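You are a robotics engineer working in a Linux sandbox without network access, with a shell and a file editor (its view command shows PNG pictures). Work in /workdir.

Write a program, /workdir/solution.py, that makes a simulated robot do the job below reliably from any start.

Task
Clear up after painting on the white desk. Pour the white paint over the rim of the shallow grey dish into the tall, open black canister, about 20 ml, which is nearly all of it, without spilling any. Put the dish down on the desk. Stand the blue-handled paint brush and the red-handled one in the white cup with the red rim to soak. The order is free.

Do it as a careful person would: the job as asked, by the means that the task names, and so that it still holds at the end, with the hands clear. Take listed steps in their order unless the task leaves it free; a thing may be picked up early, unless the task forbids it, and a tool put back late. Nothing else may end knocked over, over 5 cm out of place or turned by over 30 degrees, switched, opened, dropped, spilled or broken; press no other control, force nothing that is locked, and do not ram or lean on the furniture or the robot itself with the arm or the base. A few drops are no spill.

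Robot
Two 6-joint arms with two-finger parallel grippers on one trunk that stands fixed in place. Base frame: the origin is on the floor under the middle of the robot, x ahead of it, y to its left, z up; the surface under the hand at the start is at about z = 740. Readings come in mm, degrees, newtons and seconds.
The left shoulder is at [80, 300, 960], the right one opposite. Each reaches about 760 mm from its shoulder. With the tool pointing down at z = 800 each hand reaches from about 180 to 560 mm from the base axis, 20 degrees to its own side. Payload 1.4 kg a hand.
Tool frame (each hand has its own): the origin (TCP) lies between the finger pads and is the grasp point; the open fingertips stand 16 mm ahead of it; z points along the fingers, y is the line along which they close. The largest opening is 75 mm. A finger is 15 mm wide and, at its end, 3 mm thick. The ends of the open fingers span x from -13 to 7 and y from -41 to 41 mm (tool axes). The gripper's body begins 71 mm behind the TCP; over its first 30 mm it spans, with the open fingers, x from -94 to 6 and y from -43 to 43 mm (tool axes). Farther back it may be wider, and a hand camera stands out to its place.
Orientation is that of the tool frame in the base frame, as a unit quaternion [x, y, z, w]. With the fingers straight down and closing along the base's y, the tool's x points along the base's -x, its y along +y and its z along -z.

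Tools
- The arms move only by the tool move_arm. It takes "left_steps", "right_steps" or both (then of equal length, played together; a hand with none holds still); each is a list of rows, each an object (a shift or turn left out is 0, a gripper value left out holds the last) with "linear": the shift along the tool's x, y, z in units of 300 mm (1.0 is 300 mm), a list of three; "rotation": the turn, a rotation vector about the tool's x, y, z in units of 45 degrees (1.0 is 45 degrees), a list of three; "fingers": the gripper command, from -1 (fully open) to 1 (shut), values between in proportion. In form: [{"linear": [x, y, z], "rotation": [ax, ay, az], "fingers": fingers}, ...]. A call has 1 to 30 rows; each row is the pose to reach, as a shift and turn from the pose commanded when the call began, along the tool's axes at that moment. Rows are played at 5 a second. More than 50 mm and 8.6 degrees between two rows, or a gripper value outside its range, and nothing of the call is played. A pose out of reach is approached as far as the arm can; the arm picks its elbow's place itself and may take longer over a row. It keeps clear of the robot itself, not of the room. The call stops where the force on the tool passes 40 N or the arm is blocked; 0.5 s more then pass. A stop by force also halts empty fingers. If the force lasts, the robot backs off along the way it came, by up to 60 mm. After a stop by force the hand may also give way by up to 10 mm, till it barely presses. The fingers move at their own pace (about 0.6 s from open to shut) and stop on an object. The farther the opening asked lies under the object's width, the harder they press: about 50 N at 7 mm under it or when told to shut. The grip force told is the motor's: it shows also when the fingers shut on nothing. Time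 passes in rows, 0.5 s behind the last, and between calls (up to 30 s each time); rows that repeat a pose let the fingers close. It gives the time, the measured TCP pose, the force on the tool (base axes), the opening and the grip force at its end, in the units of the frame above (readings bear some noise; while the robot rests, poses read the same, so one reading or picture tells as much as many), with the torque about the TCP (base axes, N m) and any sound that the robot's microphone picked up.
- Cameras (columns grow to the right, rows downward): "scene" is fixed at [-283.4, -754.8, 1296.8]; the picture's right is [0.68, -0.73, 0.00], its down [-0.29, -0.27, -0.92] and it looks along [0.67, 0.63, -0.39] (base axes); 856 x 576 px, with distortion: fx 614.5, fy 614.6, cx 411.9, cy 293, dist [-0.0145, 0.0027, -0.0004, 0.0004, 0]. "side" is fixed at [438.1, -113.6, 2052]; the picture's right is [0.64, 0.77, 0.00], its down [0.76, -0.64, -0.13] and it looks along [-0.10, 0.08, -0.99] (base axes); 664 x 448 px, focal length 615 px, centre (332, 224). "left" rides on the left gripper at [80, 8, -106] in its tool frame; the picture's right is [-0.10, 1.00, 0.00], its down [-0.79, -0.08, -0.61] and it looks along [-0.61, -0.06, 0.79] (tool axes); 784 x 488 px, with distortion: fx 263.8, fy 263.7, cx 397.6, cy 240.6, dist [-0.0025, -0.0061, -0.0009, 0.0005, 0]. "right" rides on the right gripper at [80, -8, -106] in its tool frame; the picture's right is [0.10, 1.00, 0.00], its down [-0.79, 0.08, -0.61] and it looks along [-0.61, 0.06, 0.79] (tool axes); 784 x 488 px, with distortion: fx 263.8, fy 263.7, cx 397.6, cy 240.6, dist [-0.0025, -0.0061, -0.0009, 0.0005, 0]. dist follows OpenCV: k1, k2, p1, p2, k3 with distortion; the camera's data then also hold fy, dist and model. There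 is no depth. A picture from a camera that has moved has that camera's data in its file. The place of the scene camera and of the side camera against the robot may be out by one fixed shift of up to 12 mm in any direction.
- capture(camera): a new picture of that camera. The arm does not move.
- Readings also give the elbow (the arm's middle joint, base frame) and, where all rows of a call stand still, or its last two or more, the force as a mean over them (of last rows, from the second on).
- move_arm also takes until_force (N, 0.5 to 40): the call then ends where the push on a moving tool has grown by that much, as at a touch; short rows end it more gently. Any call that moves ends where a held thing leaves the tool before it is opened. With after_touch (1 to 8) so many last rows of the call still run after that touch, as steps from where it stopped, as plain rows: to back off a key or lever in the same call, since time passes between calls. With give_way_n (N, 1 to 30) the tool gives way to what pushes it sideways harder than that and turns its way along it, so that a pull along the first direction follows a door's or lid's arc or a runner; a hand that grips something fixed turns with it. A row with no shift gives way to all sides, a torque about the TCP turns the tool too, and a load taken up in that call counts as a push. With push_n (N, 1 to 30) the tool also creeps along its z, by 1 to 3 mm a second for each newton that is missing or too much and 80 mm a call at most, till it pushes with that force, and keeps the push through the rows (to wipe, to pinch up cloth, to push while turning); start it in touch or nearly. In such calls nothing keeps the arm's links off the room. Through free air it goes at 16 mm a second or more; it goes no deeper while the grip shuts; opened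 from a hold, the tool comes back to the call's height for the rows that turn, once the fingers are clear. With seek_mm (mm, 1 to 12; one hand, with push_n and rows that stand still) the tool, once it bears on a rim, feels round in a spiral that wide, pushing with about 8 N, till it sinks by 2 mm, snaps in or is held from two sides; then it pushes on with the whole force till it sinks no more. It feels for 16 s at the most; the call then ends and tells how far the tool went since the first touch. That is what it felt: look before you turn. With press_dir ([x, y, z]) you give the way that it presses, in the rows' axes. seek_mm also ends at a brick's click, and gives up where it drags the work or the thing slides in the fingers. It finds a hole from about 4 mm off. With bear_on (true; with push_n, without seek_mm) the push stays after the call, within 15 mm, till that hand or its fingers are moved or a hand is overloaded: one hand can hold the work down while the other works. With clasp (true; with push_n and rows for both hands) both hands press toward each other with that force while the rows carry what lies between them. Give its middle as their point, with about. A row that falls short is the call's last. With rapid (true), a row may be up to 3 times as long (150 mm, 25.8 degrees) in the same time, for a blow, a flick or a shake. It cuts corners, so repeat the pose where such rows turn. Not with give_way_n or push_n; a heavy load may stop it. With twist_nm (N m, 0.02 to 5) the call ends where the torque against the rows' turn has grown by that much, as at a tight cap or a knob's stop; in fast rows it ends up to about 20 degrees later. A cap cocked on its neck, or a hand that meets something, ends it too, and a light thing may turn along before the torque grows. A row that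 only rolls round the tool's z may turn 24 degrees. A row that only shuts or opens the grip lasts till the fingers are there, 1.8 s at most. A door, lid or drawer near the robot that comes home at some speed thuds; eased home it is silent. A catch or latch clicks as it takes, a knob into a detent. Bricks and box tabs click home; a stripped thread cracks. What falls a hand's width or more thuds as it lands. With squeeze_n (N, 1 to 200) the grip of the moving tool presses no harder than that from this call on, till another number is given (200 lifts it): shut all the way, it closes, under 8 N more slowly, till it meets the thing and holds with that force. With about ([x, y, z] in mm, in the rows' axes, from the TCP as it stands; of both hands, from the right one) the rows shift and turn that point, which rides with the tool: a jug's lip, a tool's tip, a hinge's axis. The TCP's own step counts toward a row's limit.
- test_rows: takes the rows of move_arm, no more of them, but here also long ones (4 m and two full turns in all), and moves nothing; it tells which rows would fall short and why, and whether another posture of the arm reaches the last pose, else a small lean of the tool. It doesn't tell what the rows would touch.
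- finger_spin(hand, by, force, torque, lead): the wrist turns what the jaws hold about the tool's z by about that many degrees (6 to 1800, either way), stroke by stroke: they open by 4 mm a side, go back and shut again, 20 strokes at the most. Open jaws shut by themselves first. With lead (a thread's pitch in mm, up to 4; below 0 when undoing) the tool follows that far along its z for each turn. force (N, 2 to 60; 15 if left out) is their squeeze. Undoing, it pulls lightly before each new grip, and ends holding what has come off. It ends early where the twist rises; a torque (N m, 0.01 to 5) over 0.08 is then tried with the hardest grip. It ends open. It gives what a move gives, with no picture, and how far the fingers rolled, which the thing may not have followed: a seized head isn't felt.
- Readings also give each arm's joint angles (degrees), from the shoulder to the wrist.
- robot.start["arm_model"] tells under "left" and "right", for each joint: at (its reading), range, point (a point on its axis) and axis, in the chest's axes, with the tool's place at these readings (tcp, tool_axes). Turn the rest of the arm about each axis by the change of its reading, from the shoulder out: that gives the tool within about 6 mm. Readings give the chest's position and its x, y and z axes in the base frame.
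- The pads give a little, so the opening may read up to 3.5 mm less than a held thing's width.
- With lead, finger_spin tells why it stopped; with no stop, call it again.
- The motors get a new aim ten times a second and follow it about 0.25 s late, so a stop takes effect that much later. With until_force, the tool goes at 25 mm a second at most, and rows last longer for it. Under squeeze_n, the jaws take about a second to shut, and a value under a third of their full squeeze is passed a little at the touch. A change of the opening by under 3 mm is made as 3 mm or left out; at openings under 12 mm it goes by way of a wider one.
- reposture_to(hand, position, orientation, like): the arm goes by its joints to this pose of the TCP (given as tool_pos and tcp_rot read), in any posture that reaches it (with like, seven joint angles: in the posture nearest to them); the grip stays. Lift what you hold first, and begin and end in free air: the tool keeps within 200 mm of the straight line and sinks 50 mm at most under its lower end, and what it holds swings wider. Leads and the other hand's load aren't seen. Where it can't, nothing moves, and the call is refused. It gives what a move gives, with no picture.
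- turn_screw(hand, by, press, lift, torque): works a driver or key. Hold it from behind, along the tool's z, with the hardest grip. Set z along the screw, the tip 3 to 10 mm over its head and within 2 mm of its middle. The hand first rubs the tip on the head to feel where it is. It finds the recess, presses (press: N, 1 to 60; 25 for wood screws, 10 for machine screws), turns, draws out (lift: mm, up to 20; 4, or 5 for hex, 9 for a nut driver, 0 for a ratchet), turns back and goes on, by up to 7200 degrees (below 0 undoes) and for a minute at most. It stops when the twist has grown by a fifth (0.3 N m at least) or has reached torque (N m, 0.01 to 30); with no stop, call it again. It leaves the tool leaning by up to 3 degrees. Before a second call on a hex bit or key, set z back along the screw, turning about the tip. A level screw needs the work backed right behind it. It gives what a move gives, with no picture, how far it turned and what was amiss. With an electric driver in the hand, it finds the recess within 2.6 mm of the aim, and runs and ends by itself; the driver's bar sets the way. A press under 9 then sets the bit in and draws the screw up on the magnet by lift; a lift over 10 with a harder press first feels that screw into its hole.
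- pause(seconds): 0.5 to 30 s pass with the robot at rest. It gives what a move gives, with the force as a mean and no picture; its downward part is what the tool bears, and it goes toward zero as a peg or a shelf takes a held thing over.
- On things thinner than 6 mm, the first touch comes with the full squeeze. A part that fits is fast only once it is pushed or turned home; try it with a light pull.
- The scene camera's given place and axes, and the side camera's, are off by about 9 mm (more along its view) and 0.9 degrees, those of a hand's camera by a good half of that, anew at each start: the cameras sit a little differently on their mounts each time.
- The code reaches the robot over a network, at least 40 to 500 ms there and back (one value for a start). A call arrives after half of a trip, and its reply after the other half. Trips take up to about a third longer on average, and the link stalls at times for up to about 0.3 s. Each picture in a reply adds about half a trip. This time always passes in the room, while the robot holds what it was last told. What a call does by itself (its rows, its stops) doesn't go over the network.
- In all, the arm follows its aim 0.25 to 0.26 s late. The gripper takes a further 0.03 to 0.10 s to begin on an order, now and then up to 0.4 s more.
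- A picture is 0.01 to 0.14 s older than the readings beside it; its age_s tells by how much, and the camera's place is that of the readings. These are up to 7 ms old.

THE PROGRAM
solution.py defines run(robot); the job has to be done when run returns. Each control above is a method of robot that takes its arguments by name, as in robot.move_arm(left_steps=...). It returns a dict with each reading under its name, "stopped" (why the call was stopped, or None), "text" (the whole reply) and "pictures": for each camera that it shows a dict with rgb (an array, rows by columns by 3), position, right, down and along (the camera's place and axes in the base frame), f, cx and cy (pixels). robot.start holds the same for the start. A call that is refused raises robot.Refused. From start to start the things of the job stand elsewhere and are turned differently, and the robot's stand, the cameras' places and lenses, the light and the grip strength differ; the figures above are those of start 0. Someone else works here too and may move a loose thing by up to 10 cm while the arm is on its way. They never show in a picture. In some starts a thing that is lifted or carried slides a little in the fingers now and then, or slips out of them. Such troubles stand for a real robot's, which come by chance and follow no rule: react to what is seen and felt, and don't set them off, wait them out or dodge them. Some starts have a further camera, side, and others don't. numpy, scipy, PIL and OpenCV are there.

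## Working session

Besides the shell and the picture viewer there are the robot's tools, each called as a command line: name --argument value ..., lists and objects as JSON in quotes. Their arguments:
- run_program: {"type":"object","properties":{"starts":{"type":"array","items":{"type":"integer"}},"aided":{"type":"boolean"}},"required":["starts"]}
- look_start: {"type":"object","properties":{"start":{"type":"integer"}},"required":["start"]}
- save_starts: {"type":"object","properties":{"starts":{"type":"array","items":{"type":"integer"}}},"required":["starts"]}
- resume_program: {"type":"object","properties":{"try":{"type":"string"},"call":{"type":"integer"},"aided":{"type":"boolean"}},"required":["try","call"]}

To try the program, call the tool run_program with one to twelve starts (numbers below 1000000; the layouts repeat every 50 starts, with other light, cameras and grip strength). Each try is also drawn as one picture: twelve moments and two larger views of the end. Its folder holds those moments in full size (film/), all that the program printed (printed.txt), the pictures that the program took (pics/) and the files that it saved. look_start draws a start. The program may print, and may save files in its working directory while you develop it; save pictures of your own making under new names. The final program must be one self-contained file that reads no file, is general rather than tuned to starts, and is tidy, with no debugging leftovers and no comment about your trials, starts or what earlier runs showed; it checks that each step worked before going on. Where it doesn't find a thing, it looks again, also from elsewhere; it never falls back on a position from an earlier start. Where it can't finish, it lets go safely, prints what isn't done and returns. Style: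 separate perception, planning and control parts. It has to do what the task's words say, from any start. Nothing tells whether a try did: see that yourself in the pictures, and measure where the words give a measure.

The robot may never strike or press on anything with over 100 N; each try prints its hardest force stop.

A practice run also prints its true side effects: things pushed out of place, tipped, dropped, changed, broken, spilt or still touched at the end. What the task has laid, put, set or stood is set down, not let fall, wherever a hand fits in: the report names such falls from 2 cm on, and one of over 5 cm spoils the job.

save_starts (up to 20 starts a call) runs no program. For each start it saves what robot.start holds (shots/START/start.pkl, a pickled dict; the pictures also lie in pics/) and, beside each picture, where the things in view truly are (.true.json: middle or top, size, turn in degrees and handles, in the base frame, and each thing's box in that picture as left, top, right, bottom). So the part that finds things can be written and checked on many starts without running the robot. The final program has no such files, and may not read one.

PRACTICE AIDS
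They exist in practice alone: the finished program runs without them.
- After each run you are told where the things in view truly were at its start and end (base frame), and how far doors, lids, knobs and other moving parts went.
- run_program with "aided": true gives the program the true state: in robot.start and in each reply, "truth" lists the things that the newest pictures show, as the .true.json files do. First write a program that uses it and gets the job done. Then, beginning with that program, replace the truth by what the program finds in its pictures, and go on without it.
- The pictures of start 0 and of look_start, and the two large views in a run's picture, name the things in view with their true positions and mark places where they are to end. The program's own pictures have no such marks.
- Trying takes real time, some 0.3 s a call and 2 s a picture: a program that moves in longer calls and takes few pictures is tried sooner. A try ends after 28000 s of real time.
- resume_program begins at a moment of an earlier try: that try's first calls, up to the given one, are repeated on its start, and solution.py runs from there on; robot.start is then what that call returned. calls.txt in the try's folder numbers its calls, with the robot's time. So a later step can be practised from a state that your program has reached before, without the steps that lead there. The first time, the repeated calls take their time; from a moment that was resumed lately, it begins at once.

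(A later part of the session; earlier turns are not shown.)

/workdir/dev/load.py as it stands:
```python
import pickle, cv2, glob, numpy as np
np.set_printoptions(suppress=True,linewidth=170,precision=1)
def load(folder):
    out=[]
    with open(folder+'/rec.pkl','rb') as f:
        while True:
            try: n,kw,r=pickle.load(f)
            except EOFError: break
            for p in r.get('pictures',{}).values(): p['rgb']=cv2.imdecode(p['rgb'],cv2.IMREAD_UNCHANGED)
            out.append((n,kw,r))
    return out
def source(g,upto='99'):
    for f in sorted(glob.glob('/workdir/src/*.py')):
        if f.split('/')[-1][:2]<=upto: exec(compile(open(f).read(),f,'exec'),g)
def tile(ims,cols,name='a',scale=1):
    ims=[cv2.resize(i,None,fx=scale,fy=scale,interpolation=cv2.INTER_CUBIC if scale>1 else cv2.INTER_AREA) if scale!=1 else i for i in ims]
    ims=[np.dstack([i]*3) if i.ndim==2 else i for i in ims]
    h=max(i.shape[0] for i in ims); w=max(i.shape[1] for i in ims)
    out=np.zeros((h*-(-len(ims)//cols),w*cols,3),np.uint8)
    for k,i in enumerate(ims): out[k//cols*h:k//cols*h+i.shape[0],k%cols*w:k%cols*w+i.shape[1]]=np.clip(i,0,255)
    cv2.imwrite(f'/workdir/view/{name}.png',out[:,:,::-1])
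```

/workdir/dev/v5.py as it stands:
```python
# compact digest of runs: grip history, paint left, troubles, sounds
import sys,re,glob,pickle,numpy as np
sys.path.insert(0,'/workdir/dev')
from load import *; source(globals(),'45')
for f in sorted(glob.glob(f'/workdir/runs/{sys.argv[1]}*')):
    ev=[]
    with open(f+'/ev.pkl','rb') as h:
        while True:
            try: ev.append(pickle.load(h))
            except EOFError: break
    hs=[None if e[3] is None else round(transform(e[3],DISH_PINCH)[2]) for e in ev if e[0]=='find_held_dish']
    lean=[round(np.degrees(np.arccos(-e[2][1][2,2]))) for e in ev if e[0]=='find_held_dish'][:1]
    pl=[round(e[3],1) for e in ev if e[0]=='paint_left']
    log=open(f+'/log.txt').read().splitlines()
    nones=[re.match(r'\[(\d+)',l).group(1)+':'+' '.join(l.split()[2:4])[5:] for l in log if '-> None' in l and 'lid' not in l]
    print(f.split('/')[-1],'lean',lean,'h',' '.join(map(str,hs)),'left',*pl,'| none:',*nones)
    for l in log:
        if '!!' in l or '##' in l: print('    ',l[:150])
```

run_program --starts '[19,20,21,23,24,25,26,27,28,29,30,31]'

```text
start 19: the program ran to its end; ended at 290 s after 169 calls; force stops 0; side effects: none; picture: runs/022_start19/film.png
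truly, at the start (base frame, mm): mixing dish middle [476.0, -5.0, 748.0], turned -81.0 degrees; canister middle [637.0, 219.0, 820.0], turned -63.0 degrees; white hobby desk top [510.0, 0.0, 740.0], turned -180.0 degrees; paint brush middle [451.0, -219.0, 743.0], turned 180.0 degrees; rinsing cup middle [607.0, 69.0, 783.0], turned -109.0 degrees; paint brush middle [531.0, -239.0, 743.0], turned -180.0 degrees; canister lid middle [430.0, 270.0, 751.0], turned -180.0 degrees; paper sheet middle [450.0, 458.0, 862.0], its own corners [[631.0, 475.0, 862.0], [374.0, 623.0, 861.0], [269.0, 441.0, 859.0], [526.0, 294.0, 851.0]], 100% lying open; shoe box lid middle [504.0, 474.0, 861.0], turned to -0.0 degrees (shut 0.0, open 125.0); shoe box middle [504.0, 474.0, 799.0], turned -180.0 degrees; bag clip middle [587.0, -390.0, 749.0], turned 165.0 degrees; bag clip jaw middle [585.0, -402.0, 749.0], turned to -0.0 degrees (shut 0.0, open 32.0); soda bottle middle [545.0, -515.0, 852.0], turned -165.0 degrees; lid middle [545.0, -515.0, 959.0], turned -165.0 degrees; glue cap middle [656.0, -150.0, 928.0], turned -162.0 degrees; glue bottle middle [656.0, -150.0, 826.0], turned -162.0 degrees
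truly, at the end (base frame, mm): mixing dish middle [476.0, -7.0, 748.0], turned -73.0 degrees; canister middle [637.0, 219.0, 820.0], turned -63.0 degrees; white hobby desk top [510.0, 0.0, 740.0], turned -180.0 degrees; paint brush middle [615.0, 92.0, 817.0], turned 162.0 degrees; rinsing cup middle [607.0, 69.0, 783.0], turned -109.0 degrees; paint brush middle [633.0, 80.0, 821.0], turned 167.0 degrees; paper sheet middle [450.0, 458.0, 862.0], its own corners [[631.0, 475.0, 862.0], [374.0, 623.0, 861.0], [269.0, 441.0, 859.0], [526.0, 294.0, 851.0]], 100% lying open; shoe box lid middle [504.0, 474.0, 861.0], turned to -0.0 degrees (shut 0.0, open 125.0); lid middle [545.0, -515.0, 959.0], turned -165.0 degrees; canister lid middle [430.0, 270.0, 751.0], turned -180.0 degrees; shoe box middle [504.0, 474.0, 799.0], turned -180.0 degrees; soda bottle middle [545.0, -515.0, 852.0], turned -165.0 degrees; bag clip jaw middle [585.0, -402.0, 749.0], turned to -0.0 degrees (shut 0.0, open 32.0); bag clip middle [587.0, -390.0, 749.0], turned 165.0 degrees; glue cap middle [656.0, -150.0, 928.0], turned -162.0 degrees; glue bottle middle [656.0, -150.0, 826.0], turned -162.0 degrees
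truly, parts that move: shoe box lid turns from 0 (shut) to 125 (open) degrees: -0 at the start, -0 to -0 on the way, -0 at the end; bag clip jaw turns from 0 (shut) to 32 (open) degrees: -0 at the start, -0 to -0 on the way, -0 at the end; printer nozzle heat knob turns from 0 (shut) to 280 (open) degrees: 0 at the start, 0 to 0 on the way, 0 at the end; printer power switch turns from 0 (shut) to 44 (open) degrees: -0 at the start, -0 to -0 on the way, -0 at the end
calls 169 t 290.1 cpu 31

start 20: the program ran to its end; ended at 332 s after 162 calls; force stops 0; side effects: none; picture: runs/022_start20/film.png
truly, at the start (base frame, mm): mixing dish middle [452.0, -100.0, 748.0], turned 106.0 degrees; canister middle [649.0, 105.0, 820.0], turned 141.0 degrees; white hobby desk top [510.0, -50.0, 740.0], turned -180.0 degrees; paint brush middle [451.0, -269.0, 743.0], turned 180.0 degrees; rinsing cup middle [586.0, -59.0, 783.0], turned -59.0 degrees; paint brush middle [531.0, -289.0, 743.0], turned -180.0 degrees; paper sheet middle [450.0, 408.0, 862.0], its own corners [[631.0, 425.0, 862.0], [374.0, 573.0, 861.0], [269.0, 391.0, 859.0], [526.0, 244.0, 851.0]], 100% lying open; canister lid middle [430.0, 220.0, 751.0], turned -180.0 degrees; shoe box lid middle [504.0, 424.0, 861.0], turned to -0.0 degrees (shut 0.0, open 125.0); shoe box middle [504.0, 424.0, 799.0], turned -180.0 degrees; bag clip middle [587.0, -440.0, 749.0], turned 165.0 degrees; bag clip jaw middle [585.0, -452.0, 749.0], turned to -0.0 degrees (shut 0.0, open 32.0); glue cap middle [656.0, -200.0, 928.0], turned -162.0 degrees; glue bottle middle [656.0, -200.0, 826.0], turned -162.0 degrees; soda bottle middle [545.0, -565.0, 852.0], turned -165.0 degrees; lid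 middle [545.0, -565.0, 959.0], turned -165.0 degrees
truly, at the end (base frame, mm): mixing dish middle [455.0, -99.0, 748.0], turned 111.0 degrees; canister middle [649.0, 105.0, 820.0], turned 141.0 degrees; white hobby desk top [510.0, -50.0, 740.0], turned -180.0 degrees; paint brush middle [606.0, -44.0, 817.0], turned 104.0 degrees; rinsing cup middle [586.0, -59.0, 783.0], turned -59.0 degrees; paint brush middle [610.0, -51.0, 817.0], turned -142.0 degrees; paper sheet middle [450.0, 408.0, 862.0], its own corners [[631.0, 425.0, 862.0], [374.0, 573.0, 861.0], [269.0, 391.0, 859.0], [526.0, 244.0, 851.0]], 100% lying open; shoe box lid middle [504.0, 424.0, 861.0], turned to -0.0 degrees (shut 0.0, open 125.0); canister lid middle [430.0, 220.0, 751.0], turned -180.0 degrees; shoe box middle [504.0, 424.0, 799.0], turned -180.0 degrees; lid middle [545.0, -565.0, 959.0], turned -165.0 degrees; glue cap middle [656.0, -200.0, 928.0], turned -162.0 degrees; soda bottle middle [545.0, -565.0, 852.0], turned -165.0 degrees; bag clip middle [587.0, -440.0, 749.0], turned 165.0 degrees; bag clip jaw middle [585.0, -452.0, 749.0], turned to -0.0 degrees (shut 0.0, open 32.0); glue bottle middle [656.0, -200.0, 826.0], turned -162.0 degrees
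truly, parts that move: shoe box lid turns from 0 (shut) to 125 (open) degrees: -0 at the start, -0 to -0 on the way, -0 at the end; bag clip jaw turns from 0 (shut) to 32 (open) degrees: -0 at the start, -0 to -0 on the way, -0 at the end
calls 162 t 332.0 cpu 32

start 21: the program ran to its end; ended at 313 s after 175 calls; force stops 0; side effects: none; picture: runs/022_start21/film.png
truly, at the start (base frame, mm): mixing dish middle [575.0, 42.0, 748.0], turned 22.0 degrees; canister middle [695.0, 197.0, 820.0], turned -114.0 degrees; white hobby desk top [560.0, 0.0, 740.0], turned -180.0 degrees; paint brush middle [501.0, -219.0, 743.0], turned 180.0 degrees; rinsing cup middle [705.0, 55.0, 783.0], turned 163.0 degrees; paint brush middle [581.0, -239.0, 743.0], turned -180.0 degrees; canister lid middle [480.0, 270.0, 751.0], turned -180.0 degrees; paper sheet middle [500.0, 458.0, 862.0], its own corners [[681.0, 475.0, 862.0], [424.0, 623.0, 861.0], [319.0, 441.0, 859.0], [576.0, 294.0, 851.0]], 100% lying open; shoe box lid middle [554.0, 474.0, 861.0], turned to -0.0 degrees (shut 0.0, open 125.0); shoe box middle [554.0, 474.0, 799.0], turned -180.0 degrees; bag clip middle [637.0, -390.0, 749.0], turned 165.0 degrees; bag clip jaw middle [635.0, -402.0, 749.0], turned to -0.0 degrees (shut 0.0, open 32.0); soda bottle middle [595.0, -515.0, 852.0], turned -165.0 degrees; lid middle [595.0, -515.0, 959.0], turned -165.0 degrees; glue cap middle [706.0, -150.0, 928.0], turned -162.0 degrees; paper note middle [714.0, -337.0, 741.0], its own corners [[757.0, -292.0, 740.0], [658.0, -309.0, 740.0], [671.0, -383.0, 740.0], [770.0, -365.0, 740.0]], 100% lying open
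truly, at the end (base frame, mm): mixing dish middle [574.0, 39.0, 748.0], turned 17.0 degrees; canister middle [695.0, 197.0, 820.0], turned -114.0 degrees; white hobby desk top [560.0, 0.0, 740.0], turned -180.0 degrees; paint brush middle [725.0, 70.0, 817.0], turned 109.0 degrees; rinsing cup middle [705.0, 55.0, 783.0], turned 163.0 degrees; paint brush middle [729.0, 64.0, 818.0], turned 126.0 degrees; paper sheet middle [500.0, 458.0, 862.0], its own corners [[681.0, 475.0, 862.0], [424.0, 623.0, 861.0], [319.0, 441.0, 859.0], [576.0, 294.0, 851.0]], 100% lying open; shoe box lid middle [554.0, 474.0, 861.0], turned to -0.0 degrees (shut 0.0, open 125.0); canister lid middle [480.0, 270.0, 751.0], turned -180.0 degrees; lid middle [595.0, -515.0, 959.0], turned -165.0 degrees; shoe box middle [554.0, 474.0, 799.0], turned -180.0 degrees; soda bottle middle [595.0, -515.0, 852.0], turned -165.0 degrees; bag clip jaw middle [635.0, -402.0, 749.0], turned to -0.0 degrees (shut 0.0, open 32.0); bag clip middle [637.0, -390.0, 749.0], turned 165.0 degrees; glue cap middle [706.0, -150.0, 928.0], turned -162.0 degrees
truly, parts that move: shoe box lid turns from 0 (shut) to 125 (open) degrees: -0 at the start, -0 to -0 on the way, -0 at the end; bag clip jaw turns from 0 (shut) to 32 (open) degrees: -0 at the start, -0 to -0 on the way, -0 at the end; printer nozzle heat knob turns from 0 (shut) to 280 (open) degrees: 0 at the start, 0 to 0 on the way, 0 at the end; printer power switch turns from 0 (shut) to 44 (open) degrees: -0 at the start, -0 to -0 on the way, -0 at the end
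calls 175 t 313.2 cpu 31

start 23: the program ran to its end; ended at 329 s after 161 calls; force stops 0; side effects: none; picture: runs/022_start23/film.png
truly, at the start (base frame, mm): mixing dish middle [465.0, 138.0, 748.0], turned 177.0 degrees; canister middle [596.0, 220.0, 820.0], turned 125.0 degrees; white hobby desk top [510.0, 0.0, 740.0], turned -180.0 degrees; paint brush middle [451.0, -219.0, 743.0], turned 180.0 degrees; rinsing cup middle [655.0, -23.0, 783.0], turned -147.0 degrees; paint brush middle [531.0, -239.0, 743.0], turned -180.0 degrees; canister lid middle [430.0, 270.0, 751.0], turned -180.0 degrees; paper sheet middle [450.0, 458.0, 862.0], its own corners [[631.0, 475.0, 862.0], [374.0, 623.0, 861.0], [269.0, 441.0, 859.0], [526.0, 294.0, 851.0]], 100% lying open; shoe box lid middle [504.0, 474.0, 861.0], turned to -0.0 degrees (shut 0.0, open 125.0); shoe box middle [504.0, 474.0, 799.0], turned -180.0 degrees; bag clip middle [587.0, -390.0, 749.0], turned 165.0 degrees; bag clip jaw middle [585.0, -402.0, 749.0], turned to -0.0 degrees (shut 0.0, open 32.0); soda bottle middle [545.0, -515.0, 852.0], turned -165.0 degrees; lid middle [545.0, -515.0, 959.0], turned -165.0 degrees; glue cap middle [656.0, -150.0, 928.0], turned -162.0 degrees; paper note middle [664.0, -337.0, 741.0], its own corners [[707.0, -292.0, 740.0], [608.0, -309.0, 740.0], [621.0, -383.0, 740.0], [720.0, -365.0, 740.0]], 100% lying open
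truly, at the end (base frame, mm): mixing dish middle [466.0, 137.0, 748.0], turned -177.0 degrees; canister middle [596.0, 220.0, 820.0], turned 125.0 degrees; white hobby desk top [510.0, 0.0, 740.0], turned -180.0 degrees; paint brush middle [667.0, -2.0, 817.0], turned 145.0 degrees; rinsing cup middle [655.0, -23.0, 783.0], turned -147.0 degrees; paint brush middle [639.0, -42.0, 818.0], turned 152.0 degrees; paper sheet middle [450.0, 458.0, 862.0], its own corners [[631.0, 475.0, 862.0], [374.0, 623.0, 861.0], [269.0, 441.0, 859.0], [526.0, 294.0, 851.0]], 100% lying open; shoe box lid middle [504.0, 474.0, 861.0], turned to -0.0 degrees (shut 0.0, open 125.0); lid middle [545.0, -515.0, 959.0], turned -165.0 degrees; canister lid middle [430.0, 270.0, 751.0], turned -180.0 degrees; shoe box middle [504.0, 474.0, 799.0], turned -180.0 degrees; soda bottle middle [545.0, -515.0, 852.0], turned -165.0 degrees; bag clip middle [587.0, -390.0, 749.0], turned 165.0 degrees; bag clip jaw middle [585.0, -402.0, 749.0], turned to -0.0 degrees (shut 0.0, open 32.0); glue cap middle [656.0, -150.0, 928.0], turned -162.0 degrees; glue bottle middle [656.0, -150.0, 826.0], turned -162.0 degrees
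truly, parts that move: shoe box lid turns from 0 (shut) to 125 (open) degrees: -0 at the start, -0 to -0 on the way, -0 at the end; bag clip jaw turns from 0 (shut) to 32 (open) degrees: -0 at the start, -0 to -0 on the way, -0 at the end; printer nozzle heat knob turns from 0 (shut) to 280 (open) degrees: 0 at the start, 0 to 0 on the way, 0 at the end; printer power switch turns from 0 (shut) to 44 (open) degrees: -0 at the start, -0 to -0 on the way, -0 at the end
calls 161 t 328.4 cpu 32

start 24: the program ran to its end; ended at 313 s after 172 calls; force stops 0; side effects: none; picture: runs/022_start24/film.png
truly, at the start (base frame, mm): mixing dish middle [416.0, 145.0, 748.0], turned -92.0 degrees; canister middle [606.0, 199.0, 820.0], turned 151.0 degrees; white hobby desk top [510.0, 0.0, 740.0], turned -180.0 degrees; paint brush middle [451.0, -219.0, 743.0], turned 180.0 degrees; rinsing cup middle [595.0, 14.0, 783.0], turned 107.0 degrees; paint brush middle [531.0, -239.0, 743.0], turned -180.0 degrees; canister lid middle [430.0, 270.0, 751.0], turned -180.0 degrees; paper sheet middle [450.0, 458.0, 862.0], its own corners [[631.0, 475.0, 862.0], [374.0, 623.0, 861.0], [269.0, 441.0, 859.0], [526.0, 294.0, 851.0]], 100% lying open; shoe box lid middle [504.0, 474.0, 861.0], turned to -0.0 degrees (shut 0.0, open 125.0); shoe box middle [504.0, 474.0, 799.0], turned -180.0 degrees; bag clip middle [587.0, -390.0, 749.0], turned 165.0 degrees; bag clip jaw middle [585.0, -402.0, 749.0], turned to -0.0 degrees (shut 0.0, open 32.0); soda bottle middle [545.0, -515.0, 852.0], turned -165.0 degrees; lid middle [545.0, -515.0, 959.0], turned -165.0 degrees; glue cap middle [656.0, -150.0, 928.0], turned -162.0 degrees; paper note middle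 [664.0, -337.0, 741.0], its own corners [[707.0, -292.0, 740.0], [608.0, -309.0, 740.0], [621.0, -383.0, 740.0], [720.0, -365.0, 740.0]], 100% lying open
truly, at the end (base frame, mm): mixing dish middle [417.0, 145.0, 748.0], turned -88.0 degrees; canister middle [606.0, 199.0, 820.0], turned 151.0 degrees; white hobby desk top [510.0, 0.0, 740.0], turned -180.0 degrees; paint brush middle [615.0, 28.0, 817.0], turned 61.0 degrees; rinsing cup middle [595.0, 14.0, 783.0], turned 107.0 degrees; paint brush middle [620.0, 19.0, 818.0], turned -160.0 degrees; paper sheet middle [450.0, 458.0, 862.0], its own corners [[631.0, 475.0, 862.0], [374.0, 623.0, 861.0], [269.0, 441.0, 859.0], [526.0, 294.0, 851.0]], 100% lying open; shoe box lid middle [504.0, 474.0, 861.0], turned to -0.0 degrees (shut 0.0, open 125.0); lid middle [545.0, -515.0, 959.0], turned -165.0 degrees; canister lid middle [430.0, 270.0, 751.0], turned -180.0 degrees; shoe box middle [504.0, 474.0, 799.0], turned -180.0 degrees; soda bottle middle [545.0, -515.0, 852.0], turned -165.0 degrees; bag clip jaw middle [585.0, -402.0, 749.0], turned to -0.0 degrees (shut 0.0, open 32.0); bag clip middle [587.0, -390.0, 749.0], turned 165.0 degrees; glue cap middle [656.0, -150.0, 928.0], turned -162.0 degrees; glue bottle middle [656.0, -150.0, 826.0], turned -162.0 degrees
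truly, parts that move: shoe box lid turns from 0 (shut) to 125 (open) degrees: -0 at the start, -0 to -0 on the way, -0 at the end; bag clip jaw turns from 0 (shut) to 32 (open) degrees: -0 at the start, -0 to -0 on the way, -0 at the end; printer nozzle heat knob turns from 0 (shut) to 280 (open) degrees: 0 at the start, 0 to 0 on the way, 0 at the end
calls 172 t 312.6 cpu 35

start 25: the program ran to its end; ended at 280 s after 163 calls; force stops 0; side effects: none; picture: runs/022_start25/film.png
truly, at the start (base frame, mm): mixing dish middle [432.0, -33.0, 748.0], turned -2.0 degrees; canister middle [536.0, 157.0, 820.0], turned -168.0 degrees; white hobby desk top [460.0, -50.0, 740.0], turned -180.0 degrees; paint brush middle [401.0, -269.0, 743.0], turned 180.0 degrees; rinsing cup middle [580.0, -72.0, 783.0], turned 86.0 degrees; paint brush middle [481.0, -289.0, 743.0], turned -180.0 degrees; paper sheet middle [400.0, 408.0, 862.0], its own corners [[581.0, 425.0, 862.0], [324.0, 573.0, 861.0], [219.0, 391.0, 859.0], [476.0, 244.0, 851.0]], 100% lying open; shoe box lid middle [454.0, 424.0, 861.0], turned to -0.0 degrees (shut 0.0, open 125.0); canister lid middle [380.0, 220.0, 751.0], turned -180.0 degrees; shoe box middle [454.0, 424.0, 799.0], turned -180.0 degrees; glue cap middle [606.0, -200.0, 928.0], turned -162.0 degrees; glue bottle middle [606.0, -200.0, 826.0], turned -162.0 degrees; bag clip middle [537.0, -440.0, 749.0], turned 165.0 degrees; bag clip jaw middle [535.0, -452.0, 749.0], turned to -0.0 degrees (shut 0.0, open 32.0); paper note middle [614.0, -387.0, 741.0], its own corners [[657.0, -342.0, 740.0], [558.0, -359.0, 740.0], [571.0, -433.0, 740.0], [670.0, -415.0, 740.0]], 100% lying open; soda bottle middle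 [495.0, -565.0, 852.0], turned -165.0 degrees
truly, at the end (base frame, mm): mixing dish middle [432.0, -35.0, 748.0], turned -4.0 degrees; canister middle [536.0, 157.0, 820.0], turned -168.0 degrees; white hobby desk top [460.0, -50.0, 740.0], turned -180.0 degrees; paint brush middle [600.0, -56.0, 817.0], turned -26.0 degrees; rinsing cup middle [580.0, -72.0, 783.0], turned 86.0 degrees; paint brush middle [603.0, -63.0, 817.0], turned 72.0 degrees; paper sheet middle [400.0, 408.0, 862.0], its own corners [[581.0, 425.0, 862.0], [324.0, 573.0, 861.0], [219.0, 391.0, 859.0], [476.0, 244.0, 851.0]], 100% lying open; shoe box lid middle [454.0, 424.0, 861.0], turned to -0.0 degrees (shut 0.0, open 125.0); shoe box middle [454.0, 424.0, 799.0], turned -180.0 degrees; lid middle [495.0, -565.0, 959.0], turned -165.0 degrees; canister lid middle [380.0, 220.0, 751.0], turned -180.0 degrees; glue cap middle [606.0, -200.0, 928.0], turned -162.0 degrees; soda bottle middle [495.0, -565.0, 852.0], turned -165.0 degrees; bag clip middle [537.0, -440.0, 749.0], turned 165.0 degrees; bag clip jaw middle [535.0, -452.0, 749.0], turned to -0.0 degrees (shut 0.0, open 32.0); glue bottle middle [606.0, -200.0, 826.0], turned -162.0 degrees
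truly, parts that move: shoe box lid turns from 0 (shut) to 125 (open) degrees: -0 at the start, -0 to -0 on the way, -0 at the end; bag clip jaw turns from 0 (shut) to 32 (open) degrees: -0 at the start, -0 to -0 on the way, -0 at the end
calls 163 t 280.4 cpu 35

start 26: the program ran to its end; ended at 302 s after 177 calls; force stops 0; side effects: none; picture: runs/022_start26/film.png
truly, at the start (base frame, mm): mixing dish middle [433.0, -29.0, 748.0], turned 125.0 degrees; canister middle [557.0, 143.0, 820.0], turned -22.0 degrees; white hobby desk top [460.0, -50.0, 740.0], turned -180.0 degrees; paint brush middle [401.0, -269.0, 743.0], turned 180.0 degrees; rinsing cup middle [584.0, -82.0, 783.0], turned -159.0 degrees; paint brush middle [481.0, -289.0, 743.0], turned -180.0 degrees; paper sheet middle [400.0, 408.0, 862.0], its own corners [[581.0, 425.0, 862.0], [324.0, 573.0, 861.0], [219.0, 391.0, 859.0], [476.0, 244.0, 851.0]], 100% lying open; shoe box lid middle [454.0, 424.0, 861.0], turned to -0.0 degrees (shut 0.0, open 125.0); canister lid middle [380.0, 220.0, 751.0], turned -180.0 degrees; shoe box middle [454.0, 424.0, 799.0], turned -180.0 degrees; glue cap middle [606.0, -200.0, 928.0], turned -162.0 degrees; bag clip middle [537.0, -440.0, 749.0], turned 165.0 degrees; glue bottle middle [606.0, -200.0, 826.0], turned -162.0 degrees; bag clip jaw middle [535.0, -452.0, 749.0], turned to -0.0 degrees (shut 0.0, open 32.0); paper note middle [614.0, -387.0, 741.0], its own corners [[657.0, -342.0, 740.0], [558.0, -359.0, 740.0], [571.0, -433.0, 740.0], [670.0, -415.0, 740.0]], 100% lying open; soda bottle middle [495.0, -565.0, 852.0], turned -165.0 degrees
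truly, at the end (base frame, mm): mixing dish middle [432.0, -30.0, 748.0], turned 119.0 degrees; canister middle [557.0, 143.0, 820.0], turned -22.0 degrees; white hobby desk top [460.0, -50.0, 740.0], turned -180.0 degrees; paint brush middle [608.0, -77.0, 817.0], turned -89.0 degrees; rinsing cup middle [584.0, -82.0, 783.0], turned -159.0 degrees; paint brush middle [606.0, -69.0, 818.0], turned -119.0 degrees; paper sheet middle [400.0, 408.0, 862.0], its own corners [[581.0, 425.0, 862.0], [324.0, 573.0, 861.0], [219.0, 391.0, 859.0], [476.0, 244.0, 851.0]], 100% lying open; shoe box lid middle [454.0, 424.0, 861.0], turned to -0.0 degrees (shut 0.0, open 125.0); lid middle [495.0, -565.0, 959.0], turned -165.0 degrees; shoe box middle [454.0, 424.0, 799.0], turned -180.0 degrees; canister lid middle [380.0, 220.0, 751.0], turned -180.0 degrees; glue cap middle [606.0, -200.0, 928.0], turned -162.0 degrees; soda bottle middle [495.0, -565.0, 852.0], turned -165.0 degrees; bag clip middle [537.0, -440.0, 749.0], turned 165.0 degrees; bag clip jaw middle [535.0, -452.0, 749.0], turned to -0.0 degrees (shut 0.0, open 32.0); glue bottle middle [606.0, -200.0, 826.0], turned -162.0 degrees
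truly, parts that move: shoe box lid turns from 0 (shut) to 125 (open) degrees: -0 at the start, -0 to -0 on the way, -0 at the end; bag clip jaw turns from 0 (shut) to 32 (open) degrees: -0 at the start, -0 to -0 on the way, -0 at the end
calls 177 t 302.5 cpu 34

start 27: the program ran to its end; ended at 295 s after 169 calls; force stops 0; side effects: none; picture: runs/022_start27/film.png
truly, at the start (base frame, mm): mixing dish middle [399.0, -78.0, 748.0], turned 2.0 degrees; canister middle [581.0, 176.0, 820.0], turned -9.0 degrees; white hobby desk top [510.0, -50.0, 740.0], turned -180.0 degrees; paint brush middle [451.0, -269.0, 743.0], turned 180.0 degrees; rinsing cup middle [541.0, 48.0, 783.0], turned -31.0 degrees; paint brush middle [531.0, -289.0, 743.0], turned -180.0 degrees; paper sheet middle [450.0, 408.0, 862.0], its own corners [[631.0, 425.0, 862.0], [374.0, 573.0, 861.0], [269.0, 391.0, 859.0], [526.0, 244.0, 851.0]], 100% lying open; canister lid middle [430.0, 220.0, 751.0], turned -180.0 degrees; shoe box lid middle [504.0, 424.0, 861.0], turned to -0.0 degrees (shut 0.0, open 125.0); shoe box middle [504.0, 424.0, 799.0], turned -180.0 degrees; bag clip middle [587.0, -440.0, 749.0], turned 165.0 degrees; bag clip jaw middle [585.0, -452.0, 749.0], turned to -0.0 degrees (shut 0.0, open 32.0); glue cap middle [656.0, -200.0, 928.0], turned -162.0 degrees; glue bottle middle [656.0, -200.0, 826.0], turned -162.0 degrees; soda bottle middle [545.0, -565.0, 852.0], turned -165.0 degrees; lid middle [545.0, -565.0, 959.0], turned -165.0 degrees
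truly, at the end (base frame, mm): mixing dish middle [404.0, -81.0, 748.0], turned -3.0 degrees; canister middle [581.0, 176.0, 820.0], turned -9.0 degrees; white hobby desk top [510.0, -50.0, 740.0], turned -180.0 degrees; paint brush middle [564.0, 58.0, 817.0], turned -64.0 degrees; rinsing cup middle [541.0, 48.0, 783.0], turned -31.0 degrees; paint brush middle [558.0, 66.0, 817.0], turned 115.0 degrees; paper sheet middle [450.0, 408.0, 862.0], its own corners [[631.0, 425.0, 862.0], [374.0, 573.0, 861.0], [269.0, 391.0, 859.0], [526.0, 244.0, 851.0]], 100% lying open; shoe box lid middle [504.0, 424.0, 861.0], turned to -0.0 degrees (shut 0.0, open 125.0); canister lid middle [430.0, 220.0, 751.0], turned -180.0 degrees; shoe box middle [504.0, 424.0, 799.0], turned -180.0 degrees; lid middle [545.0, -565.0, 959.0], turned -165.0 degrees; glue cap middle [656.0, -200.0, 928.0], turned -162.0 degrees; soda bottle middle [545.0, -565.0, 852.0], turned -165.0 degrees; bag clip middle [587.0, -440.0, 749.0], turned 165.0 degrees; bag clip jaw middle [585.0, -452.0, 749.0], turned to -0.0 degrees (shut 0.0, open 32.0); glue bottle middle [656.0, -200.0, 826.0], turned -162.0 degrees
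truly, parts that move: shoe box lid turns from 0 (shut) to 125 (open) degrees: -0 at the start, -0 to -0 on the way, -0 at the end; bag clip jaw turns from 0 (shut) to 32 (open) degrees: -0 at the start, -0 to -0 on the way, -0 at the end
calls 169 t 295.1 cpu 34

start 28: the program ran to its end; ended at 285 s after 168 calls; force stops 0; side effects: none; picture: runs/022_start28/film.png
truly, at the start (base frame, mm): mixing dish middle [461.0, -36.0, 748.0], turned 107.0 degrees; canister middle [601.0, 148.0, 820.0], turned 11.0 degrees; white hobby desk top [560.0, -50.0, 740.0], turned -180.0 degrees; paint brush middle [501.0, -269.0, 743.0], turned 180.0 degrees; rinsing cup middle [652.0, 7.0, 783.0], turned 60.0 degrees; paint brush middle [581.0, -289.0, 743.0], turned -180.0 degrees; paper sheet middle [500.0, 408.0, 862.0], its own corners [[681.0, 425.0, 862.0], [424.0, 573.0, 861.0], [319.0, 391.0, 859.0], [576.0, 244.0, 851.0]], 100% lying open; canister lid middle [480.0, 220.0, 751.0], turned -180.0 degrees; shoe box lid middle [554.0, 424.0, 861.0], turned to -0.0 degrees (shut 0.0, open 125.0); shoe box middle [554.0, 424.0, 799.0], turned -180.0 degrees; bag clip middle [637.0, -440.0, 749.0], turned 165.0 degrees; bag clip jaw middle [635.0, -452.0, 749.0], turned to -0.0 degrees (shut 0.0, open 32.0); glue cap middle [706.0, -200.0, 928.0], turned -162.0 degrees; glue bottle middle [706.0, -200.0, 826.0], turned -162.0 degrees; soda bottle middle [595.0, -565.0, 852.0], turned -165.0 degrees; lid middle [595.0, -565.0, 959.0], turned -165.0 degrees
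truly, at the end (base frame, mm): mixing dish middle [459.0, -39.0, 748.0], turned 99.0 degrees; canister middle [601.0, 148.0, 820.0], turned 11.0 degrees; white hobby desk top [560.0, -50.0, 740.0], turned -180.0 degrees; paint brush middle [671.0, 22.0, 817.0], turned 66.0 degrees; rinsing cup middle [652.0, 7.0, 783.0], turned 60.0 degrees; paint brush middle [679.0, 11.0, 820.0], turned 54.0 degrees; paper sheet middle [500.0, 408.0, 862.0], its own corners [[681.0, 425.0, 862.0], [424.0, 573.0, 861.0], [319.0, 391.0, 859.0], [576.0, 244.0, 851.0]], 100% lying open; shoe box lid middle [554.0, 424.0, 861.0], turned to -0.0 degrees (shut 0.0, open 125.0); canister lid middle [480.0, 220.0, 751.0], turned -180.0 degrees; shoe box middle [554.0, 424.0, 799.0], turned -180.0 degrees; lid middle [595.0, -565.0, 959.0], turned -165.0 degrees; soda bottle middle [595.0, -565.0, 852.0], turned -165.0 degrees; glue cap middle [706.0, -200.0, 928.0], turned -162.0 degrees; bag clip middle [637.0, -440.0, 749.0], turned 165.0 degrees; bag clip jaw middle [635.0, -452.0, 749.0], turned to -0.0 degrees (shut 0.0, open 32.0); glue bottle middle [706.0, -200.0, 826.0], turned -162.0 degrees
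truly, parts that move: shoe box lid turns from 0 (shut) to 125 (open) degrees: -0 at the start, -0 to -0 on the way, -0 at the end; bag clip jaw turns from 0 (shut) to 32 (open) degrees: -0 at the start, -0 to -0 on the way, -0 at the end
calls 168 t 285.2 cpu 32

start 29: the program ran to its end; ended at 346 s after 200 calls; force stops 0; side effects: none; picture: runs/022_start29/film.png
truly, at the start (base frame, mm): mixing dish middle [491.0, 38.0, 748.0], turned -99.0 degrees; canister middle [670.0, 238.0, 820.0], turned -176.0 degrees; white hobby desk top [560.0, 0.0, 740.0], turned -180.0 degrees; paint brush middle [501.0, -219.0, 743.0], turned 180.0 degrees; rinsing cup middle [676.0, 128.0, 783.0], turned -1.0 degrees; paint brush middle [581.0, -239.0, 743.0], turned -180.0 degrees; canister lid middle [480.0, 270.0, 751.0], turned -180.0 degrees; paper sheet middle [500.0, 458.0, 862.0], its own corners [[681.0, 475.0, 862.0], [424.0, 623.0, 861.0], [319.0, 441.0, 859.0], [576.0, 294.0, 851.0]], 100% lying open; shoe box lid middle [554.0, 474.0, 861.0], turned to -0.0 degrees (shut 0.0, open 125.0); shoe box middle [554.0, 474.0, 799.0], turned -180.0 degrees; bag clip middle [637.0, -390.0, 749.0], turned 165.0 degrees; bag clip jaw middle [635.0, -402.0, 749.0], turned to -0.0 degrees (shut 0.0, open 32.0); soda bottle middle [595.0, -515.0, 852.0], turned -165.0 degrees; lid middle [595.0, -515.0, 959.0], turned -165.0 degrees; glue cap middle [706.0, -150.0, 928.0], turned -162.0 degrees; paper note middle [714.0, -337.0, 741.0], its own corners [[757.0, -292.0, 740.0], [658.0, -309.0, 740.0], [671.0, -383.0, 740.0], [770.0, -365.0, 740.0]], 100% lying open
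truly, at the end (base frame, mm): mixing dish middle [492.0, 34.0, 748.0], turned -114.0 degrees; canister middle [670.0, 238.0, 820.0], turned -176.0 degrees; white hobby desk top [560.0, 0.0, 740.0], turned -180.0 degrees; paint brush middle [661.0, 148.0, 817.0], turned -176.0 degrees; rinsing cup middle [676.0, 128.0, 783.0], turned -1.0 degrees; paint brush middle [691.0, 108.0, 817.0], turned -48.0 degrees; paper sheet middle [500.0, 458.0, 862.0], its own corners [[681.0, 475.0, 862.0], [424.0, 623.0, 861.0], [319.0, 441.0, 859.0], [576.0, 294.0, 851.0]], 100% lying open; shoe box lid middle [554.0, 474.0, 861.0], turned to -0.0 degrees (shut 0.0, open 125.0); canister lid middle [480.0, 270.0, 751.0], turned -180.0 degrees; lid middle [595.0, -515.0, 959.0], turned -165.0 degrees; shoe box middle [554.0, 474.0, 799.0], turned -180.0 degrees; soda bottle middle [595.0, -515.0, 852.0], turned -165.0 degrees; bag clip jaw middle [635.0, -402.0, 749.0], turned to -0.0 degrees (shut 0.0, open 32.0); bag clip middle [637.0, -390.0, 749.0], turned 165.0 degrees; glue cap middle [706.0, -150.0, 928.0], turned -162.0 degrees
truly, parts that move: shoe box lid turns from 0 (shut) to 125 (open) degrees: -0 at the start, -0 to -0 on the way, -0 at the end; bag clip jaw turns from 0 (shut) to 32 (open) degrees: -0 at the start, -0 to -0 on the way, -0 at the end; printer nozzle heat knob turns from 0 (shut) to 280 (open) degrees: 0 at the start, 0 to 0 on the way, 0 at the end; printer power switch turns from 0 (shut) to 44 (open) degrees: -0 at the start, -0 to -0 on the way, -0 at the end
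[151] attempt failed: Trouble('the fingers missed the red brush')
calls 200 t 346.4 cpu 32

start 30: the program ran to its end; ended at 339 s after 174 calls; force stops 0; side effects: none; picture: runs/022_start30/film.png
truly, at the start (base frame, mm): mixing dish middle [421.0, 164.0, 748.0], turned 151.0 degrees; canister middle [636.0, 248.0, 820.0], turned -45.0 degrees; white hobby desk top [510.0, 50.0, 740.0], turned -180.0 degrees; paint brush middle [451.0, -169.0, 743.0], turned 180.0 degrees; rinsing cup middle [617.0, 120.0, 783.0], turned 61.0 degrees; paint brush middle [531.0, -189.0, 743.0], turned -180.0 degrees; canister lid middle [430.0, 320.0, 751.0], turned -180.0 degrees; paper sheet middle [450.0, 508.0, 862.0], its own corners [[631.0, 525.0, 862.0], [374.0, 673.0, 861.0], [269.0, 491.0, 859.0], [526.0, 344.0, 851.0]], 100% lying open; soda bottle middle [545.0, -465.0, 852.0], turned -165.0 degrees; lid middle [545.0, -465.0, 959.0], turned -165.0 degrees; bag clip jaw middle [585.0, -352.0, 749.0], turned to -0.0 degrees (shut 0.0, open 32.0); bag clip middle [587.0, -340.0, 749.0], turned 165.0 degrees; shoe box lid middle [504.0, 524.0, 861.0], turned to -0.0 degrees (shut 0.0, open 125.0); shoe box middle [504.0, 524.0, 799.0], turned -180.0 degrees; paper note middle [664.0, -287.0, 741.0], its own corners [[707.0, -242.0, 740.0], [608.0, -259.0, 740.0], [621.0, -333.0, 740.0], [720.0, -315.0, 740.0]], 100% lying open; model tower middle [670.0, -400.0, 759.0], turned -180.0 degrees
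truly, at the end (base frame, mm): mixing dish middle [422.0, 166.0, 748.0], turned 147.0 degrees; canister middle [636.0, 248.0, 820.0], turned -45.0 degrees; white hobby desk top [510.0, 50.0, 740.0], turned -180.0 degrees; paint brush middle [628.0, 143.0, 817.0], turned 16.0 degrees; rinsing cup middle [617.0, 120.0, 783.0], turned 61.0 degrees; paint brush middle [635.0, 137.0, 817.0], turned 43.0 degrees; lid middle [545.0, -465.0, 959.0], turned -165.0 degrees; paper sheet middle [450.0, 508.0, 862.0], its own corners [[631.0, 525.0, 862.0], [374.0, 673.0, 861.0], [269.0, 491.0, 859.0], [526.0, 344.0, 851.0]], 100% lying open; canister lid middle [430.0, 320.0, 751.0], turned -180.0 degrees; shoe box lid middle [504.0, 524.0, 861.0], turned to -0.0 degrees (shut 0.0, open 125.0); soda bottle middle [545.0, -465.0, 852.0], turned -165.0 degrees; shoe box middle [504.0, 524.0, 799.0], turned -180.0 degrees; bag clip jaw middle [585.0, -352.0, 749.0], turned to -0.0 degrees (shut 0.0, open 32.0); bag clip middle [587.0, -340.0, 749.0], turned 165.0 degrees; glue cap middle [656.0, -100.0, 928.0], turned -162.0 degrees; printer nozzle heat knob middle [628.0, -535.0, 791.0], turned to 0.0 degrees (shut 0.0, open 280.0)
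truly, parts that move: bag clip jaw turns from 0 (shut) to 32 (open) degrees: -0 at the start, -0 to -0 on the way, -0 at the end; shoe box lid turns from 0 (shut) to 125 (open) degrees: -0 at the start, -0 to -0 on the way, -0 at the end; printer nozzle heat knob turns from 0 (shut) to 280 (open) degrees: 0 at the start, 0 to 0 on the way, 0 at the end; printer power switch turns from 0 (shut) to 44 (open) degrees: -0 at the start, -0 to -0 on the way, -0 at the end
calls 174 t 339.3 cpu 32

start 31: the program ran to its end; ended at 292 s after 166 calls; force stops 0; side effects: none; picture: runs/022_start31/film.png
truly, at the start (base frame, mm): mixing dish middle [483.0, 72.0, 748.0], turned -42.0 degrees; canister middle [578.0, 247.0, 820.0], turned 65.0 degrees; white hobby desk top [510.0, 50.0, 740.0], turned -180.0 degrees; paint brush middle [451.0, -169.0, 743.0], turned 180.0 degrees; rinsing cup middle [618.0, 35.0, 783.0], turned 163.0 degrees; paint brush middle [531.0, -189.0, 743.0], turned -180.0 degrees; canister lid middle [430.0, 320.0, 751.0], turned -180.0 degrees; paper sheet middle [450.0, 508.0, 862.0], its own corners [[631.0, 525.0, 862.0], [374.0, 673.0, 861.0], [269.0, 491.0, 859.0], [526.0, 344.0, 851.0]], 100% lying open; soda bottle middle [545.0, -465.0, 852.0], turned -165.0 degrees; lid middle [545.0, -465.0, 959.0], turned -165.0 degrees; bag clip middle [587.0, -340.0, 749.0], turned 165.0 degrees; bag clip jaw middle [585.0, -352.0, 749.0], turned to -0.0 degrees (shut 0.0, open 32.0); shoe box lid middle [504.0, 524.0, 861.0], turned to -0.0 degrees (shut 0.0, open 125.0); shoe box middle [504.0, 524.0, 799.0], turned -180.0 degrees; paper note middle [664.0, -287.0, 741.0], its own corners [[707.0, -242.0, 740.0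], [608.0, -259.0, 740.0], [621.0, -333.0, 740.0], [720.0, -315.0, 740.0]], 100% lying open; model tower middle [670.0, -400.0, 759.0], turned -180.0 degrees
truly, at the end (base frame, mm): mixing dish middle [484.0, 71.0, 748.0], turned -44.0 degrees; canister middle [578.0, 247.0, 820.0], turned 65.0 degrees; white hobby desk top [510.0, 50.0, 740.0], turned -180.0 degrees; paint brush middle [637.0, 50.0, 817.0], turned -109.0 degrees; rinsing cup middle [618.0, 35.0, 783.0], turned 163.0 degrees; paint brush middle [641.0, 43.0, 818.0], turned 83.0 degrees; lid middle [545.0, -465.0, 959.0], turned -165.0 degrees; paper sheet middle [450.0, 508.0, 862.0], its own corners [[631.0, 525.0, 862.0], [374.0, 673.0, 861.0], [269.0, 491.0, 859.0], [526.0, 344.0, 851.0]], 100% lying open; canister lid middle [430.0, 320.0, 751.0], turned -180.0 degrees; shoe box lid middle [504.0, 524.0, 861.0], turned to -0.0 degrees (shut 0.0, open 125.0); soda bottle middle [545.0, -465.0, 852.0], turned -165.0 degrees; shoe box middle [504.0, 524.0, 799.0], turned -180.0 degrees; bag clip jaw middle [585.0, -352.0, 749.0], turned to -0.0 degrees (shut 0.0, open 32.0); bag clip middle [587.0, -340.0, 749.0], turned 165.0 degrees; glue cap middle [656.0, -100.0, 928.0], turned -162.0 degrees; printer nozzle heat knob middle [628.0, -535.0, 791.0], turned to 0.0 degrees (shut 0.0, open 280.0)
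truly, parts that move: bag clip jaw turns from 0 (shut) to 32 (open) degrees: -0 at the start, -0 to -0 on the way, -0 at the end; shoe box lid turns from 0 (shut) to 125 (open) degrees: -0 at the start, -0 to -0 on the way, -0 at the end; printer nozzle heat knob turns from 0 (shut) to 280 (open) degrees: 0 at the start, 0 to 0 on the way, 0 at the end; printer power switch turns from 0 (shut) to 44 (open) degrees: -0 at the start, -0 to -0 on the way, -0 at the end
calls 166 t 292.1 cpu 32
```

```bash
cd /workdir/dev; sed -i "s/ and 'lid' not in l\]/ and 'find_vessel' not in l]/" v5.py; python3 v5.py 022; grep -n "fingers right\|find_brush\|plan_brush" ../runs/022_start29/log.txt | cut -c1-170; cat t16.py; cp ../solution.py /workdir/dev/sol_dev_022.py; rm -rf src_v2; cp -r ../src src_v2
```

```text
022_start19 lean [35] h 6 7 6 6 6 6 6 7 6 6 6 6 left 0.8 | none:
022_start20 lean [43] h 6 7 6 7 6 6 6 6 6 6 7 6 left 1.7 | none:
022_start21 lean [43] h 6 6 7 7 6 6 6 6 7 7 6 7 left 0.3 | none:
022_start23 lean [31] h 6 7 7 6 6 7 6 5 5 6 7 left 1.6 | none:
022_start24 lean [35] h 7 6 7 6 7 7 6 6 8 5 7 8 left 1.3 | none:
022_start25 lean [31] h 10 11 11 12 10 12 11 12 11 11 11 11 left 0.4 | none:
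022_start26 lean [31] h 7 6 7 7 7 7 7 7 7 6 7 7 left 0.9 | none: 170:standing_brush blueness 174:standing_brush blueness
022_start27 lean [32] h 6 6 7 7 7 7 7 7 8 7 8 7 8 left 0.1 | none:
022_start28 lean [35] h 6 7 7 7 6 7 7 6 6 6 6 7 left 0.9 | none:
022_start29 lean [35] h 6 7 6 7 7 6 6 6 6 6 6 7 left 1.1 | none:
     [151 256s] ## attempt failed: Trouble('the fingers missed the red brush')
022_start30 lean [36] h 7 7 8 7 7 7 6 6 7 7 7 7 left 0.9 | none:
022_start31 lean [31] h 6 5 6 6 6 5 6 5 7 6 6 6 left 0.9 | none:
7:[36 54s] find_brush blueness [P4,P6,P8,P10] -> B([ 504.2 -309.   743.7] [   2. -100.   -0.]) 
8:[36 54s] find_brush redness [P4,P6,P8,P10] -> B([ 583.8 -328.9  743.7] [   2. -100.   -0.]) 
35:[100 168s] plan_brush_pick -> [T([ 498.  -185.6  754.7] [-92. 141. -31.]),-146.27] 
36:[100 168s] plan_brush_pick -> [T([ 501.4 -187.2  755.6] [ 127. -124.    4.]),12.00] 
39:[103 178s] fingers right 26.0 -> 26.4 0.1 at [ 350.8 -339.9 1018.8] lead [-0.9 -0.1  1.1]
46:[107 184s] find_brush blueness [P107] -> B([ 507.6 -303.   743.7] [   2. -100.   -0.]) 
47:[114 195s] fingers right 12 -> 12.5 1.1 at [ 502.9 -182.   751.6] lead [ 2.1  0.7 -9.1]
48:[117 199s] fingers right 0 -> 5.2 51.4 at [ 505.  -181.8  751.7] lead [ 4.3  2.1 -8. ]
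53:[132 225s] fingers right 44.0 -> 44.2 0.1 at [647.1 150.6 862.5] lead [  0.7  -1.8 -11.8]
56:[135 228s] plan_brush_pick -> [T([ 576.8 -206.3  754.7] [-106.  129.  -29.]),-274.56] 
57:[135 228s] plan_brush_pick -> [T([ 580.8 -207.1  755.6] [ 127. -124.    4.]),12.00] 
59:[137 234s] fingers right 26.0 -> 26.3 0.1 at [598.4  90.6 914.2] lead [-1.4 -2.   5.9]
69:[141 241s] find_brush redness [P141] -> B([ 585.9 -324.9  743.7] [   1. -100.   -0.]) 
70:[148 253s] fingers right 12 -> 12.2 0.0 at [ 586.1 -203.1  753.9] lead [-0.9 -1.3 -5. ]
71:[151 256s] fingers right 0 -> 0.0 37.4 at [ 587.8 -202.9  760. ] lead [ -4.3  -0.4 -12.8]
73:[152 259s] fingers right 20.0 -> 20.0 0.1 at [ 589.8 -202.   764.4] lead [ -6.2  -1.3 -17.4]
74:[155 269s] fingers right 75.0 -> 75.0 0.0 at [ 350.7 -340.8 1020.5] lead [-0.8  0.8 -0.5]
76:[161 275s] find_brush redness [P157,P159,P161] -> B([ 595.9 -328.1  743.7] [ 12. -99.  -0.]) 
77:[162 280s] plan_brush_pick -> [T([ 577.1 -206.8  754.7] [-111.  123.  -28.]),-276.02] 
78:[162 280s] plan_brush_pick -> [T([ 581.2 -207.2  755.6] [ 133. -118.    5.]),12.00] 
80:[163 282s] fingers right 26.0 -> 26.3 0.2 at [ 351.5 -340.6 1020.7] lead [-1.6  0.7 -0.7]
88:[167 289s] find_brush redness [P167] -> B([ 598.7 -325.   743.7] [ 11. -99.  -0.]) 
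89:[174 299s] fingers right 12 -> 12.2 0.0 at [ 588.1 -203.9  753. ] lead [-1.2 -0.  -4.8]
90:[179 305s] fingers right 0 -> 5.2 50.9 at [ 585.5 -203.7  750.3] lead [-1.3 -1.5 -8.9]
95:[194 332s] fingers right 44.0 -> 44.1 0.1 at [681.6 113.7 864. ] lead [-0.1  0.4 -8.4]
99:[200 346s] fingers right 75.0 -> 75.0 0.2 at [ 351.8 -340.2 1018.4] lead [-2.   0.3  1.5]
from ev import *
ims=[]
for f in sorted(glob.glob('/workdir/runs/'+sys.argv[1]+'*')):
    r=Run(f.split('/')[-1]); M=[(i,kw,x) for i,(n,kw,x) in enumerate(r.L) if n=='move_arm' and 'right_steps' in kw]
    for j,(i,kw,x) in enumerate(M):
        if kw['right_steps'][0].get('fingers')==1:
            k=r.pic([n for n in r.looks if n<i and r.looks[n][2]=='right'][-1]).kinematics
            Ts=[k.true_pose(pose(Rotation.from_quat(y['right_tcp_rot']).as_matrix(),y['right_tool_pos'])) for y in(M[j-1][2],x)]
            print(f[-8:],i,'z',[round(transform(T,[-3,0,15])[2]-740,1) for T in Ts],'d',Ts[1][:3,3]-Ts[0][:3,3],'w',x['right_width'],'skew',round(bearing(Ts[0][:3,0])+90),'bank',round(np.degrees(np.arcsin(Ts[0][2,1]))))
```

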